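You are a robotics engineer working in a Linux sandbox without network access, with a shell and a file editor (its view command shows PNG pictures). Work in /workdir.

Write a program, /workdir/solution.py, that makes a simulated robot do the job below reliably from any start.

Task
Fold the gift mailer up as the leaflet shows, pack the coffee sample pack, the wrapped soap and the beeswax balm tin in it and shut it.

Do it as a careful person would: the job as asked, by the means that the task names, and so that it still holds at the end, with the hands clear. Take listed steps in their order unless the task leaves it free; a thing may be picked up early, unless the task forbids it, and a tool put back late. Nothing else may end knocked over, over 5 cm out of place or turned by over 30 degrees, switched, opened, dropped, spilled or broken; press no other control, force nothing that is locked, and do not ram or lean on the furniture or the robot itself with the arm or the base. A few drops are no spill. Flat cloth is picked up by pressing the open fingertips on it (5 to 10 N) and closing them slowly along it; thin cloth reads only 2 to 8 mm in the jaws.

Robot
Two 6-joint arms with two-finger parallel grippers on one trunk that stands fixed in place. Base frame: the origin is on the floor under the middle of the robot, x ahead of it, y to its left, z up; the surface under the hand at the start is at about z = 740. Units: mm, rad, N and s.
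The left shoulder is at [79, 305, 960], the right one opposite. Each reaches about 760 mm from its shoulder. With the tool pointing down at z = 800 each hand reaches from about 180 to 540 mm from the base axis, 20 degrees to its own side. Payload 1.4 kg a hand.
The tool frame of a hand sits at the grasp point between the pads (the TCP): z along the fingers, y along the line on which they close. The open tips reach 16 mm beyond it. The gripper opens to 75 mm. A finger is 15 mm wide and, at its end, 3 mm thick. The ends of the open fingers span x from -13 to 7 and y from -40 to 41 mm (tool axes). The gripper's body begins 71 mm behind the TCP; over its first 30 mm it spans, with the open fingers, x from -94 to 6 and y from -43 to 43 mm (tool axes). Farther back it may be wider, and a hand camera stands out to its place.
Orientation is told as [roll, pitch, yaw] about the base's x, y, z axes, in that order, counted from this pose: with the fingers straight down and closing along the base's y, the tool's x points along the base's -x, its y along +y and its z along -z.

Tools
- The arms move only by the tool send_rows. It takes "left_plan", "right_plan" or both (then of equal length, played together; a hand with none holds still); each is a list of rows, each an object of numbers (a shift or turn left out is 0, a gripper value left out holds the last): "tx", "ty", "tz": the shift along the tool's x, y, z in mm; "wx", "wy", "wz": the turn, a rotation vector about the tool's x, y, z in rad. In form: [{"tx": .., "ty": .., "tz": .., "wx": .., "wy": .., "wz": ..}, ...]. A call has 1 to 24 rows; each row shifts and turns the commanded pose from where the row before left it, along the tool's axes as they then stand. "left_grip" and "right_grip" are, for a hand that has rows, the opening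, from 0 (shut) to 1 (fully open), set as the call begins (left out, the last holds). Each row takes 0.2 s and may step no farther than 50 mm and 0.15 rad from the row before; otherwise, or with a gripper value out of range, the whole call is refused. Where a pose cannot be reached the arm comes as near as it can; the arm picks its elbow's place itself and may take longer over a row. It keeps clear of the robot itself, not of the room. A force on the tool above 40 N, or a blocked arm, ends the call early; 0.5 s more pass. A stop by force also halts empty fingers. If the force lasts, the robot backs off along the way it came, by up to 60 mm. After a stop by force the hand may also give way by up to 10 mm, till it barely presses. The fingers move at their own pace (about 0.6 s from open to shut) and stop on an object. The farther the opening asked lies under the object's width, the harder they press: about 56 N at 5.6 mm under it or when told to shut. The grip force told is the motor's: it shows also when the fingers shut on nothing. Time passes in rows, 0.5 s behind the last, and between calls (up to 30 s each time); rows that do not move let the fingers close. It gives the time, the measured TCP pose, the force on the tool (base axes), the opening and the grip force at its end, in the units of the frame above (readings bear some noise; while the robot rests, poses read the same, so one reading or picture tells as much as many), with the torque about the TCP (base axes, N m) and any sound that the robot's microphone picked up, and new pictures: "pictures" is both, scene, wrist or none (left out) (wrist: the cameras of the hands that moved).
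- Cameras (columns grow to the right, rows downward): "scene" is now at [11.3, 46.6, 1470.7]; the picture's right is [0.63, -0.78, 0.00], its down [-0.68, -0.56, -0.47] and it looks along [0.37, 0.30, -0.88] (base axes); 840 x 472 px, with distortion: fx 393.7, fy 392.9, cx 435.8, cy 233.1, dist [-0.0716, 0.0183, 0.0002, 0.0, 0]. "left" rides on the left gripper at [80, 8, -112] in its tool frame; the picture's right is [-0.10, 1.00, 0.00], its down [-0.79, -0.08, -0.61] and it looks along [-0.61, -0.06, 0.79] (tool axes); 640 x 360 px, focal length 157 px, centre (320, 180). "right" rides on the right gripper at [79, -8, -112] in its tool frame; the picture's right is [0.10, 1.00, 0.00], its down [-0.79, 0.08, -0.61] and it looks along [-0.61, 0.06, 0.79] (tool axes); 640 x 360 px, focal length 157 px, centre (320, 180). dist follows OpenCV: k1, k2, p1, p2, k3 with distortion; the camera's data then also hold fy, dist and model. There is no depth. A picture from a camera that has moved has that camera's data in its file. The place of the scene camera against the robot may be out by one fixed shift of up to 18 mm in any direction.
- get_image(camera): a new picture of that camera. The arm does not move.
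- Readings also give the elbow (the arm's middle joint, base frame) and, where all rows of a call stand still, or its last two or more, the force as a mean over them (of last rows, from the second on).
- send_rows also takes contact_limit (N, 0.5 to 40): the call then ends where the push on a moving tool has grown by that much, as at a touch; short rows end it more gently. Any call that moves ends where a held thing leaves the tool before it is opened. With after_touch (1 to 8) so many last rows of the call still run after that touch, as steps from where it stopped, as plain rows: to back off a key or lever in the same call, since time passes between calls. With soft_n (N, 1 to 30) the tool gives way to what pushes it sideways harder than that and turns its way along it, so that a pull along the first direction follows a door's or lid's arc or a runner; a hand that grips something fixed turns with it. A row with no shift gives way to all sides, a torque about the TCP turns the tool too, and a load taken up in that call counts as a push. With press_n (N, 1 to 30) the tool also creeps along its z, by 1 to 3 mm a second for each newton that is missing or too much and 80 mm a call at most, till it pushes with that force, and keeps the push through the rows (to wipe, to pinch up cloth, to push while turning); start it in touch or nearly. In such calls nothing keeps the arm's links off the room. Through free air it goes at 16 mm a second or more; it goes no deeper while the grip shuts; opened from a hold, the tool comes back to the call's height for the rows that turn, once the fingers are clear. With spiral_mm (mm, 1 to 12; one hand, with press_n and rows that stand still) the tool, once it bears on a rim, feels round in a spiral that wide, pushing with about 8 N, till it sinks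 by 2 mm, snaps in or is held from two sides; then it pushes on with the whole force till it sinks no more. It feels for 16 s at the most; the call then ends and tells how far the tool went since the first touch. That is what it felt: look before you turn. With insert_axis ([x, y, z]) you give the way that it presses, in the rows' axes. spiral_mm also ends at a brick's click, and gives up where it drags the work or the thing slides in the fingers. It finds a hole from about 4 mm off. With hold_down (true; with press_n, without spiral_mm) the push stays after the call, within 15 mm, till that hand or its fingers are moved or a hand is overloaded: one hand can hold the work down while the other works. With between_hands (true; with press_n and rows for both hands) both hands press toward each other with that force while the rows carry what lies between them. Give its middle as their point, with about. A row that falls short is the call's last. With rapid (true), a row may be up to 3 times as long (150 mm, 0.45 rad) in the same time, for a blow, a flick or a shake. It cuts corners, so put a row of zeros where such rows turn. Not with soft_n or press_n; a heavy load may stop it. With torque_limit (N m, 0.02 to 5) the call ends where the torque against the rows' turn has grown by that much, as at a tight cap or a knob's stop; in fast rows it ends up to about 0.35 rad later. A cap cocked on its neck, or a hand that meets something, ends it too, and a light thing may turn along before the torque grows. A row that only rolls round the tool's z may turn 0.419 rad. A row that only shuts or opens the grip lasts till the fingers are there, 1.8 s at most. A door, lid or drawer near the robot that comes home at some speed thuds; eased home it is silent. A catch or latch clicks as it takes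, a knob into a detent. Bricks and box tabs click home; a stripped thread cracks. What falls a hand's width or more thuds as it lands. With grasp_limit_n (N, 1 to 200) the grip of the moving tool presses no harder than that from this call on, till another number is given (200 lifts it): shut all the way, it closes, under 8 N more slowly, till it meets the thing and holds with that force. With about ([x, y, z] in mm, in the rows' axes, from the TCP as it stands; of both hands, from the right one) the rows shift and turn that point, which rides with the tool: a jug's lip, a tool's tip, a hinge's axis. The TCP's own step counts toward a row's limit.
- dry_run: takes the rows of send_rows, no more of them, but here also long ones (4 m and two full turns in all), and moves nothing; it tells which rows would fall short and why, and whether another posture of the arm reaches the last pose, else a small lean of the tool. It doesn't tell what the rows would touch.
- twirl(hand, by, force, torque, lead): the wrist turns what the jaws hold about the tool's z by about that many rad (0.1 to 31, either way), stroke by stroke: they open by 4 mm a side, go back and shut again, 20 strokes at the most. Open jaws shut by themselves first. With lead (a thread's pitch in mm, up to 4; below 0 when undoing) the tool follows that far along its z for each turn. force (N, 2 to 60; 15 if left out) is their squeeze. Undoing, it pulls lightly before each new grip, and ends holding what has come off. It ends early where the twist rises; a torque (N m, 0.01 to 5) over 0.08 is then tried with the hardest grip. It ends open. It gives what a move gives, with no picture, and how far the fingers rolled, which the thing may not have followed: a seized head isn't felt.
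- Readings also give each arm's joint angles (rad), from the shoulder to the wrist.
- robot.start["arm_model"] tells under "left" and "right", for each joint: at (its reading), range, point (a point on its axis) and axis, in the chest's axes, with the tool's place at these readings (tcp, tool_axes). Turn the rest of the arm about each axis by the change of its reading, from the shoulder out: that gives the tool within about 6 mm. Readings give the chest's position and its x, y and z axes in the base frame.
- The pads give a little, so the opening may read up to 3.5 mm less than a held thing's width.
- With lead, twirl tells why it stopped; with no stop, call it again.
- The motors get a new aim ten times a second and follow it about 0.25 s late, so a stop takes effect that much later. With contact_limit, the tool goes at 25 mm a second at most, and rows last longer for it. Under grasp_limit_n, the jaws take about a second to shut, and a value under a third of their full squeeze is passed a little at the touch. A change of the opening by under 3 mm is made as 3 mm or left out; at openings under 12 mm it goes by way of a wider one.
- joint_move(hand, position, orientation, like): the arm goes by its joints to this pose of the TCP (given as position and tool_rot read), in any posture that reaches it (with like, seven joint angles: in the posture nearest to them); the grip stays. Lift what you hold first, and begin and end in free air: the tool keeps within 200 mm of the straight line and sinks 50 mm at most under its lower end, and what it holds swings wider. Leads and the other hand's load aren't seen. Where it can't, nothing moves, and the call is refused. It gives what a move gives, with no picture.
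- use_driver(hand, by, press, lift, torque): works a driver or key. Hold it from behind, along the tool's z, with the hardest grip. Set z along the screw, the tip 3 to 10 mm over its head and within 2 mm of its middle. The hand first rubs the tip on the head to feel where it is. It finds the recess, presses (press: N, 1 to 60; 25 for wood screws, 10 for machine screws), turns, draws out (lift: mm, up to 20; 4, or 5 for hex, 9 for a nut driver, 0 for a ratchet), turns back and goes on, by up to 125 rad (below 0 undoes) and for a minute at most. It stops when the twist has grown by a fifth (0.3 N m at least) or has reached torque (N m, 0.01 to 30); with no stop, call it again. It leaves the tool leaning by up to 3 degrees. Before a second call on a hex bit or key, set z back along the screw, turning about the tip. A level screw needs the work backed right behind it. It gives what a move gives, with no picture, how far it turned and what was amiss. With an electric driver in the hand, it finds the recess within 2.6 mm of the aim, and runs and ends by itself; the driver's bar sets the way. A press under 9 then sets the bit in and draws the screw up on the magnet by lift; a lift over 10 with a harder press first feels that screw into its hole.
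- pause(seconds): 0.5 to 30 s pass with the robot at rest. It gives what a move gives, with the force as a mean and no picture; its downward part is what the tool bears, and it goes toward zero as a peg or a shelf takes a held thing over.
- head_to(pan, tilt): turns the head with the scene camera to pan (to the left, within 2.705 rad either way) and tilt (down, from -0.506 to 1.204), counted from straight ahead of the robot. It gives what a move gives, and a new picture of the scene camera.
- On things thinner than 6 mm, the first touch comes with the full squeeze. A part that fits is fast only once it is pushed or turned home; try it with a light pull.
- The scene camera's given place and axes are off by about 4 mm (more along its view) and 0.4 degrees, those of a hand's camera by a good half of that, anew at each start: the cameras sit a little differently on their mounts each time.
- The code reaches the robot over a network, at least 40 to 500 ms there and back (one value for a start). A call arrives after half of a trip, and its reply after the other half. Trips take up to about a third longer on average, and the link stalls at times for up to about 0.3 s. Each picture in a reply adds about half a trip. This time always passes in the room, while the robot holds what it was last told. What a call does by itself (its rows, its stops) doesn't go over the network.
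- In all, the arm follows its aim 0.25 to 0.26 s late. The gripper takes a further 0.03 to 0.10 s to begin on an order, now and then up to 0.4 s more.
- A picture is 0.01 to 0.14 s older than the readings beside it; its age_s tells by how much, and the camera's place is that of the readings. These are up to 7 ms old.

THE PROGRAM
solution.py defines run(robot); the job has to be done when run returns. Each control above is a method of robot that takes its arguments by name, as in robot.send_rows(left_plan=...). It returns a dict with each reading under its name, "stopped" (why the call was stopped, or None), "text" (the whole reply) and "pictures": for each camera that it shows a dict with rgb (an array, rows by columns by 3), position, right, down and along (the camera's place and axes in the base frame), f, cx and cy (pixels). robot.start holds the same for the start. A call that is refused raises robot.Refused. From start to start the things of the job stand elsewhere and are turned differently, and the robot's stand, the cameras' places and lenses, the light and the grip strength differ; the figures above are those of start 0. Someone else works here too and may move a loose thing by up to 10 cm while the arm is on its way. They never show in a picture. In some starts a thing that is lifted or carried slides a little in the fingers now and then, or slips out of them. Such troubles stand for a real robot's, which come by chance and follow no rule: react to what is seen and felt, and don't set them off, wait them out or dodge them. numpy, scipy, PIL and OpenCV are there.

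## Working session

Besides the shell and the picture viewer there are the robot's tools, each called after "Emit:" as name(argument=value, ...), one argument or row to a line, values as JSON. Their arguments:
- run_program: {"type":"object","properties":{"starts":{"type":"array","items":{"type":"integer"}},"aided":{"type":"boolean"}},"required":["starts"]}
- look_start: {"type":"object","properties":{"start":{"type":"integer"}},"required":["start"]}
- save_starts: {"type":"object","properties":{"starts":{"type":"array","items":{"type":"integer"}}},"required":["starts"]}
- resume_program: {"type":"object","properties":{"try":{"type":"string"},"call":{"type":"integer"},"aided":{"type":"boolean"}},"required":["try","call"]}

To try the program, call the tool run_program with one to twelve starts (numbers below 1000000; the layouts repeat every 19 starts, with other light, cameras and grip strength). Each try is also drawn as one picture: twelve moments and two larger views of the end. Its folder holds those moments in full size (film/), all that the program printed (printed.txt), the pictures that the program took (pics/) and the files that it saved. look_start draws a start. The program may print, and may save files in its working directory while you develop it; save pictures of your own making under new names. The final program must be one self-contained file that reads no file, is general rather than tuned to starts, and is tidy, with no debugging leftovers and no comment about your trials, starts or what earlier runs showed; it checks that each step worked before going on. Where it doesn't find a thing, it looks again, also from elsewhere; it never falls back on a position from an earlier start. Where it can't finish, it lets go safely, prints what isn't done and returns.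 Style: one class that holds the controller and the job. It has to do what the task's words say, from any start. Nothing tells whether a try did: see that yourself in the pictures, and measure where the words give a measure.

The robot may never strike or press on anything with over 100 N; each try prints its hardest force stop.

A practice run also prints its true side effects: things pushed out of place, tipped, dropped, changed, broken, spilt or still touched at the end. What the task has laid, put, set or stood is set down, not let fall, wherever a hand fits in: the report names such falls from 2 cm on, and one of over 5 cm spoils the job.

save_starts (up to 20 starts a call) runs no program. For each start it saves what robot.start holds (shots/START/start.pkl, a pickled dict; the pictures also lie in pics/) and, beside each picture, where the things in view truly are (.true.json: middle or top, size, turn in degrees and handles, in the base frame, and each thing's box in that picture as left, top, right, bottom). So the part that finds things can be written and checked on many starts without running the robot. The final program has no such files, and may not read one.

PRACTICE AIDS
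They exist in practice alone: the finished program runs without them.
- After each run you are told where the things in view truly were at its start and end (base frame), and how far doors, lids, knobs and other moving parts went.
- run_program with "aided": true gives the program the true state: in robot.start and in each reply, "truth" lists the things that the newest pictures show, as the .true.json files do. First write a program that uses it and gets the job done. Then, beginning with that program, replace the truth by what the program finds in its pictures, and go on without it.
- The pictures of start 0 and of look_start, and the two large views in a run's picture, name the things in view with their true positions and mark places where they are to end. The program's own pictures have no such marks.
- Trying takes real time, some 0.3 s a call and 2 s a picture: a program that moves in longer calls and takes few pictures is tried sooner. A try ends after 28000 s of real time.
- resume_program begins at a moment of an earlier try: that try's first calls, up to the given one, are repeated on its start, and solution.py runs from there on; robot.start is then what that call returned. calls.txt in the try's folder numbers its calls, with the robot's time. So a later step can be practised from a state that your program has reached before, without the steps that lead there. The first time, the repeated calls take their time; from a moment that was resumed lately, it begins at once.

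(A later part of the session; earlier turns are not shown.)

```bash
cd /workdir && ls && wc -l src/*.py && cat src/a_head.py
```

```text
L.py
cam.py
dry.py
dv.py
e1.py
e10.py
e2.py
e3.py
e4.py
e5.py
e6.py
e7.py
e8.py
e9.py
err.py
err2.py
fit0.py
fitguard.py
fr.py
fr2.py
fs.py
g.sh
geo.py
guard.npy
guard_data.pkl
kin.py
kin17.pkl
lay.py
lg.sh
lib0.py
lib1.py
mk.py
mont.py
off.py
old
pics
pk.sh
plot.py
runs
sh.py
shots
show.py
solution.py
src
start0
t1.py
t10.py
t11.py
t12.py
t13.py
t14.py
t15.py
t16.py
t17.py
t18.py
t19.py
t2.py
t20.py
t21.py
t22.py
t23.py
t24.py
t25.py
t26.py
t27.py
t28.py
t29.py
t3.py
t30.py
t31.py
t32.py
t33.py
t34.py
t35.py
t36.py
t37.py
t38.py
t4.py
t5.py
t6.py
t7.py
t8.py
t9.py
tk.py
v
x
y
  199 src/a_head.py
  133 src/b_kin.py
  247 src/c_sight.py
  169 src/d_find.py
   52 src/dev.py
  153 src/e_motion.py
  159 src/f_place.py
  257 src/g_fold.py
   97 src/h_pack.py
  140 src/i_shut.py
   89 src/y_job.py
    4 src/z_run.py
 1699 total
"""Folds the gift mailer, packs the three goods and shuts the lid. Units: mm, N, s and, unless told, degrees."""
import collections
import functools
import itertools

import cv2
import numpy as np
from scipy.spatial.transform import Rotation

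HANDS = ('left', 'right')
JOINTS = [0, 1, 3, 4, 5, 6]                          # the readings' third joint is a dummy
STIFFNESS = np.array([80., 80, 80, 10, 10, 10])      # N m per rad
PLATFORM = (155, 880)                                # x and z of the front edge of the robot's own platform
TABLE = 740.
CARD = 2.7
TIP = 16.
MAP = (550, 100, 4.)                                 # middle of the map of the table, and size of its cells
X, Y, UP = np.eye(3)
AXES = [np.array(v) / np.linalg.norm(v) for v in itertools.product((-1, 0, 1), repeat=3) if any(v)]

# The blank, in its own frame: x to the right, y towards the lid, z up from the table.
# name: (parent, point on the crease, crease axis, outline)
EAR = [(85.3, 100), (105, 98.5), (130.3, 83.2), (130.3, 55.8), (126, 51.8), (85.3, 51.8)]
WING = [(77.5, 105), (88, 107), (97, 112.5), (106, 122.5), (114, 133.5), (122, 146), (122, 174.8), (77.5, 190.7)]
PANELS = {
    'base': (None, (0, 0), (1, 0), [(-88.2, -49), (88.2, -49), (88.2, 49), (-88.2, 49)]),
    'front wall': ('base', (0, -49), (-1, 0), [(85.3, -49), (85.3, -101.7), (10.3, -101.7), (7.2, -94.5), (0, -91.5),
                                               (-7.2, -94.5), (-10.3, -101.7), (-85.3, -101.7), (-85.3, -49)]),
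    'back wall': ('base', (0, 49), (1, 0), [(85.3, 49), (85.3, 101.9), (-85.3, 101.9), (-85.3, 49)]),
    'lid': ('back wall', (0, 101.9), (1, 0), [(78, 101.9), (78, 196.8), (-78, 196.8), (-78, 101.9)]),
    'tuck flap': ('lid', (0, 196.8), (1, 0), [(73, 196.8), (73, 227), (70, 235), (63, 241), (54, 243.7), (-54, 243.7),
                                              (-63, 241), (-70, 235), (-73, 227), (-73, 196.8)]),
    **{f'{side} {name}': (parent.format(side), (s * x, 0), (0, -s), [(s * u, v) for u, v in outline])
       for side, s in (('left', -1), ('right', 1)) for name, parent, x, outline in (
           ('front ear', 'front wall', 85, [(u, -v) for u, v in EAR]),
           ('back ear', 'back wall', 85, EAR),
           ('lid wing', 'lid', 77.5, WING),
           ('outer wall', 'base', 88.2, [(88.2, -49.8), (141.4, -49.8), (141.4, 49.8), (88.2, 49.8)]),
           ('wall top', '{} outer wall', 141.4, [(141.4, -45.8), (148.1, -45.5), (148.1, 45.5), (141.4, 45.8)]),
           ('inner wall', '{} wall top', 148.1, [(148.1, -45.5), (200, -43.2), (200, 43.2), (148.1, 45.5)]))}}
CREASES = list(PANELS)[1:]
SET = 78                                             # an ear or a wing that rests farther in than this is folded
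LOCKED = {'outer wall': 90, 'wall top': 83, 'inner wall': 97, 'front ear': 90, 'back ear': 90}

# Colours are told as tones: brightness, red over blue and green over blue, on a log scale.
KRAFT = np.array([0, .65, .55])
THICK = 17.                                          # height of each of the goods
BOARD = (260, 110, 8)
# name: (length and width, weights and bias that take its tones to 1 and others to 0, place in the mailer)
GOODS = {'coffee sample pack': ((70, 45), (-.35, 2.5, -2.9, -.35), (-44, 6)),
         'wrapped soap': ((54, 36), (0, -2.5, 5, -2.4), (49, 8)),
         'beeswax balm tin': ((40, 40), (1.2, -3, -3, 3.9), (4, -2))}

# Poses (x, y, yaw) of the mailer at which the arms reach all that a stage needs: the best one, the least and the most;
# and places round the mailer, as x + iy, where the fingers come down to the table in that stage.
STATIONS = {'walls': ((372, 175, 7), (328, 150, 2), (395, 235, 11), (30 - 125j,)),
            'sides': ((405, 205, -84), (380, 175, -92), (425, 265, -80), (-225, 225)),
            'packing': ((408, 105, -81), (395, 70, -86), (425, 170, -74), (-30 - 60j, 30 - 60j))}

# What is estimated from the pictures, with the spread that it has at first.
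UNKNOWNS = {
    'box': [10, 10, 4],                              # x, y and yaw of the mailer's base
    'table': [2],                                    # how far the table's top lies above TABLE
    'left': [1.8] * 6, 'right': [1.8] * 6,           # true joint angles less their readings
    'scene camera': [9, 9, 9, .4, .4, .4],           # shift and turn of each camera, in its own axes
    'left camera': [1.3, 1.3, 2, .2, .2, .2], 'right camera': [1.3, 1.3, 2, .2, .2, .2],
    **{name: [.3] for name in CREASES}}
ENDS = np.cumsum([len(spreads) for spreads in UNKNOWNS.values()])
SLOT = {name: slice(end - len(UNKNOWNS[name]), end) for name, end in zip(UNKNOWNS, ENDS)}

# Spheres (link, x, y, z, radius) round the arm in its neutral posture, from the TCP.
NEUTRAL = np.array([0, 0, np.pi / 2, np.pi / 2, np.pi / 2, 0])
SPHERES = np.array([
    [5, -91, 0, 123, 8], [5, -42, -1, 122, 4], [5, 44, 0, 156, 34], [5, 12, 47, 2, 6], [5, 21, 47, 27, 3],
    [5, -1, 59, 59, 7], [5, 59, 67, 59, 3], [5, 88, 57, 57, 9], [5, -1, 30, 94, 2], [5, 93, 15, 96, 5],
    [5, 10, -36, -18, 7], [5, -9, -33, 9, 5], [5, 9, -65, 61, 4], [5, 37, -47, 50, 5], [5, 86, -59, 60, 9],
    [5, 6, -40, 88, 2], [5, 89, -23, 74, 8], [4, 85, -1, 164, 30], [3, 115, -1, 161, 32], [3, 113, -1, 183, 33],
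    [3, 53, -1, 224, 48], [2, 57, 23, 247, 26], [2, 41, -1, 236, 45], [2, -14, -6, 225, 28], [2, -64, 4, 234, 29],
    [2, -153, -3, 240, 26]], float)
# Corners, in tool axes, of the +y finger when it is shut and of the gripper's body.
FINGER = np.array([(x, y, z) for z, back, thick in ((16, -5, 3), (-34, -49, 18), (-50, -94, 24), (-71, -94, 28))
                   for x in (7, back) for y in (0, thick)], float)
BODY = np.array([(x, y, z) for x in (7, -94) for y in (-50, 50) for z in (-71, -150)], float)
BRACKET = np.array([(x, y, z) for x in (7, 105) for y in (-28, 28) for z in (-85, -140)], float)


def vec(*v):
    return np.array(v, float)


def unit(v):
    return v / np.maximum(np.linalg.norm(v, axis=-1, keepdims=True), 1e-9)


def capped(v, most):
    return v * min(1, most / max(np.linalg.norm(v), 1e-9))


def sin(degrees):
    return np.sin(np.radians(degrees))


def cos(degrees):
    return np.cos(np.radians(degrees))


def rotation(axis, angle):
    """Rotation matrix about a unit axis, by an angle in rad."""
    k = np.array([[0, -axis[2], axis[1]], [axis[2], 0, -axis[0]], [-axis[1], axis[0], 0]])
    return np.eye(3) + np.sin(angle) * k + (1 - np.cos(angle)) * k @ k


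def turned(axis, degrees):
    return rotation(axis, np.radians(degrees))


def rotvec(matrix):
    return Rotation.from_matrix(matrix).as_rotvec()


def attitude(camera, lean_x=0., lean_y=0.):
    """Axes of a tool that points down, its camera towards that bearing, its top leaning so along x and y."""
    lean = Rotation.from_rotvec(np.radians([-lean_y, lean_x, 0])).as_matrix()
    return lean @ turned(UP, camera) @ np.diag([1., -1, -1])


def facing(side, outward, forward):
    """Axes of a tool whose camera is at the mailer's front and whose top leans so to that side and to the front."""
    return attitude(270, side * outward, -forward)


def hands(side):
    """The hand that works on that side of the mailer (1: right, -1: left), and the other one."""
    return HANDS[::-side]


def arc(x, end, angle, radius):
    """A point of the front (end -1) or back wall (end 1), so far from its crease, when it is raised to this angle."""
    return vec(x, end * (49 + radius * cos(angle)), CARD / 2 + radius * sin(angle))


def panel_frames(angles):
    """Rotation and shift that take each panel from the flat blank to where these crease angles put it."""
    frames = {'base': (np.eye(3), np.zeros(3))}
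    for name in CREASES:
        parent, point, axis, _ = PANELS[name]
        turn, shift = frames[parent]
        pivot = vec(*point, CARD / 2)
        fold = turned(vec(*axis, 0), angles.get(name, 0.))
        frames[name] = turn @ fold, shift + turn @ (pivot - fold @ pivot)
    return frames


def project(camera, points):
    """Pixels and depths of points in the base frame."""
    local = (points - camera['place']) @ camera['axes'].T
    flat = local[..., :2] / np.maximum(local[..., 2:], 1)
    square = np.minimum((flat ** 2).sum(-1, keepdims=True), 3)
    k1, k2 = camera['dist'][:2]
    return flat * (1 + k1 * square + k2 * square ** 2) * camera['focal'] + camera['centre'], local[..., 2]


def onto(camera, points, height):
    """Where the camera's rays through the points meet the level plane at that height."""
    rays = points - camera['place']
    return camera['place'] + rays * (height - camera['place'][2]) / np.minimum(rays[..., 2:], -1)


def peak(scores):
    """The highest of a square array's values, and its place counted from the middle."""
    index = np.unravel_index(scores.argmax(), scores.shape)
    return scores[index], np.array(index) - len(scores) // 2


def rectangle(length, width):
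    """Its corners, as complex numbers."""
    return np.array([complex(x * length, y * width) / 2 for x in (-1, 1) for y in (-1, 1)])


def paint(image, points, value):
    """Fills the hull of points whose real part is the row and whose imaginary part is the column."""
    cv2.fillConvexPoly(image, cv2.convexHull(np.int32(np.c_[points.imag, points.real] * 16)), value, shift=4)


def sampled(image, pixels):
    """The image's values at a two-dimensional array of pixels."""
    return cv2.remap(image, pixels.astype(np.float32), None, cv2.INTER_LINEAR, borderMode=cv2.BORDER_REPLICATE)


PARKED = {'left': (vec(230, 540, 1010), attitude(225, -12, -12)),
          'right': (vec(230, -520, 1010), attitude(135, -12, 12))}
PANS = (.25, .6, -.1)                                # of the head, in rad
WATCHING = {'left': (vec(370, 440, 995), attitude(180, -8)), 'right': (vec(370, -70, 995), attitude(180, -8))}


class Setback(Exception):
    """Something went wrong; the step may be tried again."""
```

```bash
cd /workdir && cat src/y_job.py src/z_run.py src/i_shut.py; cat y/base.py y/main.py y/x1.py mk.py
```

```text
    # ---- The job

    def get_ready(self):
        """Finds the blank, the goods and what is in the way, from another angle if need be."""
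        self.park(PARKED)
        start = self.state.copy(), self.covariance.copy()
        for pan in PANS:
            self.turn_head(pan)
            shot = self.shoot('scene')
            self.state, self.covariance = start[0].copy(), start[1].copy()
            self.expect('box', (380, 180, 0), 1)
            if self.search_mailer(shot, np.arange(-180, 180, 4), 300) > .7:
                self.balance(shot)
                if self.map_table(shot):
                    return
        raise Setback('the mailer and the goods are not all to be seen')

    def withdraw(self):
        """Lets go of whatever the hands touch and takes them up and away."""
        for hand in HANDS:
            tip, tool, opening = self.tip(hand), self.tool(hand), self.reading[hand + '_opening']
            self.play({hand: [self.joints(hand)]}, step=15)
            if self.reading[hand + '_grip_force'] > 3 and opening > 1:
                self.grip(hand, min(opening + 16, 75))
            out = tip - 70 * tool[:, 2] + 10 * UP
            commands = [self.command(hand, point, tool) for point in (out, vec(*out[:2], max(out[2], 190)))]
            path = [q for q, room in commands if room > 0]
            if path and tip[2] < 220:
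                self.play({hand: path}, step=25)

    def steps(self):
        """The steps in their order: what each is called, whether it is done, its stage, what does it, and the
        creases that it changes."""
        def step(what, done, stage, action, *values, creases=()):
            return what, done, stage, functools.partial(action, *values), creases

        walls = ['front wall', 'back wall']
        raised = min(self[wall] for wall in walls) > 68 or self['right front ear'] > 30
        yield step('prise up the front wall', self['front wall'] > 11, 'walls', self.prise, 'front wall', -30,
                   creases=['front wall'])
        yield step('prise up the tuck flap', self['tuck flap'] > 13 or self['back wall'] > 20, 'walls', self.prise,
                   'tuck flap', -20, creases=['tuck flap'])
        yield step('raise the walls', raised, 'walls', self.raise_walls, creases=walls + ['lid'])
        for side, name in (1, 'right'), (-1, 'left'):
            ears = [f'{name} front ear', f'{name} back ear']
            done = min(self[ear] for ear in ears) > SET or self[f'{name} outer wall'] > 30
            yield step(f'fold in the {name} ears', done, 'sides', self.fold_ears, side, creases=ears)
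        for side, name in (-1, 'left'), (1, 'right'):
            yield step(f'roll the {name} side wall', name in self.locked, 'sides', self.roll_side, side,
                       creases=[f'{name} {crease}' for crease in LOCKED])
        for name in GOODS:
            yield step(f'pack the {name}', name in self.packed, 'packing', self.pack, name)
        shut = self['lid'] > 85
        yield step('fold in the right wing', shut or self['right lid wing'] > 82, 'packing', self.fold_wing, 1,
                   creases=['right lid wing'])
        yield step('crease the tuck flap', shut or self['tuck flap'] > 60, 'packing', self.crease_tuck,
                   creases=['tuck flap'])
        yield step('fold in the left wing', shut or self['left lid wing'] > 82, 'packing', self.fold_wing, -1,
                   creases=['left lid wing'])
        yield step('shut the lid', shut, 'packing', self.shut, creases=['lid', 'tuck flap'])

    def advance(self):
        """Works at the first step that is not done, and looks at what came of it. Tells whether there was one."""
        what, _, stage, action, creases = next((step for step in self.steps() if not step[1]), [None] * 5)
        if what:
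            self.tries[what] += 1
            if self.tries[what] > 5:
                raise Setback(f'five tries to {what} have failed')
            try:
                self.bring(stage)
                action()
            except (Setback, self.robot.Refused) as setback:
                print(f'Could not {what} this time: {setback}.')
                self.withdraw()
            self.survey(creases)
        return bool(what)

    def work(self):
        try:
            self.get_ready()
            while self.advance():
                pass
        except (Setback, self.robot.Refused) as setback:
            print(f'Giving up: {setback}.')
            self.withdraw()
            print('Not done:', ', '.join(what for what, done, *_ in self.steps() if not done) + '.')
        else:
            print('The mailer is folded, packed and shut.')


def run(robot):
    MailerJob(robot).work()

    # ---- Shutting

    def on_lid(self, panel, x, y, gap, lid, tuck=0.):
        return self.on_panel(panel, x, y, gap, {'back wall': 90, 'lid': lid, 'tuck flap': tuck})

    def astride(self, lid, tuck, tilt, opening, push=0., press=0., slack=0., up=0., x=0.):
        """The open fingers over the corner of lid and tuck flap: one pushes on the flap, one presses on the lid."""
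        corner, into_lid = self.on_lid('lid', x, 196.8 + CARD / 2, 0, lid)
        into_flap = turned(X, tuck) @ into_lid
        radius = (opening - slack) * cos(lid - tilt) / sin(max(tuck, 90))
        return (corner + radius * np.cross(into_flap, X) + turned(X, tilt) @ vec(0, opening / 2, 2 + up),
                turned(X, tilt) @ attitude(0, 42), push * into_flap + press * into_lid)

    def take_tuck(self):
        """Pinches the creased tuck flap with the right hand and presses the mailer down by it."""
        def way(lid, back=0.):
            tuck = self['tuck flap']
            tool = turned(X, lid + tuck) @ attitude(0, 48)
            return self.on_lid('tuck flap', 40, 196.8 + 24, -CARD / 2, lid, tuck)[0] - back * tool[:, 2], tool

        self.move('right', way(0, 100), grip=50, grasp_limit_n=200)
        self.look('right')
        self.steer('right', *way(self['lid'] + self['back wall'] - 90), step=20)
        self.grip('right', 0)
        self.wait(.5)
        if not 1 < self.reading['right_opening'] < 6:
            raise Setback('the tuck flap is not in the fingers')
        holder = *way(0), -6 * UP
        self.steer('right', *holder, step=8, within=3)
        self.expect('back wall', 89, 3)
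        self.expect('lid', 1, 3)
        return holder

    def fold_wing(self, side):
        """Sweeps a wing of the lid in, far enough for it to spring back to square."""
        hand, other = hands(side)

        def way(angle, gap=4., push=None, back=0.):
            along, across = vec(side * cos(angle), -sin(angle), 0), vec(side * sin(angle), cos(angle), 0)
            tool = (turned(UP, -side * np.clip(angle - 110, 0, 40) / 2)
                    @ attitude(90 - 90 * side, side * (60 + .3 * np.clip(angle - 100, 0, 40))))
            return (vec(side * 77.5, 48, 98) + 31 * along + gap * across - back * tool[:, 2], tool,
                    -(1.5 + angle / 90 if push is None else push) * across)

        holder = self.take_lid(side) if side > 0 else self.take_tuck()
        start = max(self[f'{hand} lid wing'] - 10, 0)
        self.move(hand, way(start, 20, 0, 80), grip=0)
        self.look(hand, shift=4)
        self.move(hand, way(start, 20, 0), step=30)
        self.steer(hand, *way(start, 14, 0))
        self.expect(f'{hand} lid wing', 88, 10)
        print('wing', self.follow(hand, way, [(start,), (150,)], holder))
        self.wait(4)
        self.move(hand, way(125, 4, 1.5), way(100, 4, .3), way(85, 8, 0), way(85, 20, 0), step=15)
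        self.move(other, holder)
        self.move(hand, way(85, 20, 0, 70), step=30)
        if side > 0:
            self.drop_lid(side)
        else:
            self.move(other, holder[:2])
            self.grip(other, 40)
            self.move(other, (holder[0] - 90 * holder[1][:, 2], holder[1]))

    def crease_tuck(self):
        """Bends the tuck flap over, so that later it yields before the lid does."""
        def way(tuck, up=0., push=None):
            push = min(tuck / 10 - 1, 2.9 + tuck / 45) if push is None else push
            return self.astride(2, tuck, 4, 36, push, 0, np.interp(tuck, (95, 105), (5, 2)), up, 25)

        holder = self.take_lid(1)
        start = max(self['tuck flap'] - 5, 20)
        point, tool, _ = way(start)
        self.move('right', (point + (90, 16, 9), tool), grip=36)
        self.look('right', shift=4)
        self.move('right', (point + (0, 16, 4), tool), step=25)
        self.steer('right', point + (0, 10, 4), tool)
        self.expect('tuck flap', 72, 10)
        print('tuck', self.follow('right', way, [(start,), (121,)], holder))
        self.wait(3)
        self.move('right', way(95, 0, 2.5), way(70, 0, .3), way(58, 8, 0), step=15)
        self.move('left', holder)
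        point, tool, _ = way(58, 14)
        self.move('right', (point, tool), (point + (90, 0, 20), tool), step=30)
        self.drop_lid(1)

    def shut(self):
        """Swings the lid down and presses it home, more than once if a wing has caught on one of the goods."""
        def way(lid, tilt, press, gap=3.):
            point, into_lid = self.on_lid('lid', 0, 101.9 + 70, gap, lid)
            return point, turned(X, tilt) @ attitude(0, 42), press * into_lid

        spot, grasp, _ = holder = vec(-85, -5, 56), facing(-1, 30, 22), vec(2, 0, -14)
        self.move('left', (spot + (-50, -30, 120), grasp), (spot + (-10, -10, 50), grasp), grip=0, step=30)
        self.look('left')
        self.steer('left', spot + 8 * UP, grasp, step=25)
        self.move('left', (spot, grasp, -3 * UP), holder, step=8)
        if self['lid'] < 62:
            self.swing_lid(holder)
            self.move('right', way(68, 30, 2.5), way(69, 15, 3), pad=-15.5, step=8)
        else:
            self.move('right', way(self['lid'], 10, 0, 110), way(self['lid'], 10, 0, 20), pad=-15.5, grip=31, step=30)
        for _ in range(3):
            home = self.follow('right', way, [(69, 15, 3), (78, 0, 5), (90, -8, 7)], holder, .5, -15.5, 6)
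            print('down', home, self.tip('right', -15.5))
            if home:
                break
            self.move('right', way(75, 5, 0, 12), pad=-15.5, step=12)
        self.move('right', way(91, -8, 12), pad=-15.5, step=8)
        self.wait(8)
        self.move('right', way(90, -8, 0), way(90, -8, 0, 25), (vec(60, -20, 165), attitude(0, 42)), pad=-15.5, step=15)
        self.move('left', (spot, grasp), (spot + 20 * UP, grasp), (spot + (-50, -30, 120), grasp), step=15)
        self.expect('lid', 90, 5)
        self.expect('tuck flap', 88, 5)

    def swing_lid(self, holder):
        """Keeps the tuck flap bent under while it swings the lid down, till the flap is behind the front wall."""
        def bent(lid, tuck, tilt, flap_moment, lid_moment):
            radius = 31 * cos(lid - tilt) / sin(tuck)
            lever = 95 - 31 * sin(lid - tilt) + radius * cos(tuck)
            push = flap_moment / radius
            return self.astride(lid, tuck, tilt, 31, push, max(lid_moment - push * (radius + 95 * cos(tuck)), 0) / lever)

        def over(tuck, push=0., up=0.):
            return self.astride(lid, tuck, 4 + lid / 2.2, 40, push, slack=8, up=up)

        lid = max(self['lid'] + self['back wall'] - 90, 0)
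        point, tool, _ = over(self['tuck flap'], up=12)
        self.move('right', (point + (60, 0, 50), tool), grip=40)
        self.look('right', shift=3)
        start = self['tuck flap'] - 6
        self.steer('right', *over(self['tuck flap'], up=12))
        if not self.follow('right', over, [(start, 0), (max(start + 8, 80), 1), (max(start + 12, 95), 2.8), (111, 4.3)],
                           holder, .5):
            raise Setback('the tuck flap does not bend under')
        self.grip('right', 31)
        knots = np.array([(1, 112, 4, 150, 20), (15, 112, 8, 150, 60), (45, 112, 25, 150, 110), (67, 110, 40, 145, 145)])
        self.expect('lid', 45, 20)
        if not self.follow('right', bent, knots[np.searchsorted(knots[1:, 0], lid):], holder, .5):
            raise Setback('the lid does not swing down')
def _look(s,*c,**k):
    try: return MailerJob.look(s,*c,**k)
    finally: print(' look',s.robot.n,*[x[0] for x in c],f'{s.share:.2f}',s.tstr())
def _survey(s,*a):
    try: return MailerJob.survey(s,*a)
    finally:
        d=max(np.linalg.norm(s.forward(h,s.joints(h))[0]-s.forward(h,s.aim[h])[0]) for h in HANDS)
        print(' survey',s.robot.n,f'{s.share:.2f}',s.tstr(True),f'DRIFT {d:.0f}' if d>12 else '')
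def _explain(s,*a): s.share=MailerJob.explain(s,*a);return s.share
def _recon(s,*a): s.share=MailerJob.reconsider(s,*a);return s.share
Dev.reconsider=_recon
def _solve(s,hand,*way,pad=0.):
    s.robot.ways.append((s.stage,s.robot.n,hand,way,pad));return MailerJob.solve(s,hand,*way,pad=pad)
Dev.look=_look;Dev.survey=_survey;Dev.explain=_explain;Dev.solve=_solve;Dev.share=0;Dev.done=-1
def _play(s,paths,*a,**k):
    MailerJob.play(s,paths,*a,**k)
    if s.peek:
        d=s.robot.get_image(camera='scene');T=s.robot.fresh;b=s.true_box()
        print('  peek',s.robot.n,*[f'{h[0]} {s.tip(h).round()}' for h in paths],b.round() if b is not None else '',f"tilt {T['gift mailer']['tilt']}" if 'gift mailer' in T and T['gift mailer']['tilt'] else '',*[f"{short(n)}={T[n]['now']:.0f}" for n in CREASES if n in T and abs(T[n]['now'])>1.5])
Dev.play=_play;Dev.peek=False
def _note(s,r):
    MailerJob.note(s,r)
    with open('trace.txt','a') as f: f.write(f"{s.robot.n} l {s.tip('left').round()} r {s.tip('right').round()} {r['left_opening']} {r['right_opening']}\n")
Dev.note=_note
def main(j):
    j.__dict__.setdefault('packed',set());j.__dict__.setdefault('tries',collections.Counter());j.__dict__.setdefault('count',0)
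    if j.done>=0 and not j.__dict__.get('overview'): sh=j.robot.start;c=dict(name='scene',place=vec(0,0,1400),axes=np.diag([1.,-1,-1]));j.overview=c,j.gaze(c)
    try:
        if j.done<0: j.get_ready();j.done=0
        while True:
            i,st=next(((i,st) for i,st in enumerate(j.steps()) if not st[1]),(99,None))
            if i>=STOP: break
            j.stage=st[0];j.peek=i+1 in PEEK;print('--',st[0]);j.advance()
            j.done=next((i for i,st in enumerate(j.steps()) if not st[1]),14)
            j.check(str(j.robot.n))
        print('DONE',j.robot.n,j.reading['t'],{k:v for k,v in j.tries.items() if v>1})
    except Setback as e: print('NOT DONE',e)
PEEK=()
def main(j):
    j.peek=True;Dev.verbose=True
    try:
        j.shut();j.peek=False;j.survey(['lid','tuck flap'])
    except Setback as e: print('NOT DONE',e)
"""mk.py exp.py STOP [run ckname] -> dev solution.py"""
import sys,glob,base64,pickle
s=''.join(open(f).read() for f in sorted(glob.glob('src/[a-y]_*.py')))
st=''
if len(sys.argv)>3:
    f=glob.glob(f'runs/{sys.argv[3]}*/ck_{sys.argv[4]}.pkl')[0];b=open(f,'rb').read();st=base64.b64encode(b).decode();print(f.split('/')[1],'call',pickle.loads(b)[0])
open('solution.py','w').write(s+f'\nSTOP={sys.argv[2]}\nSTATE={st!r}\n'+open('src/dev.py').read().replace('exec(DEVX)',open(sys.argv[1]).read()))
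compile(open('solution.py').read(),'solution.py','exec')
```

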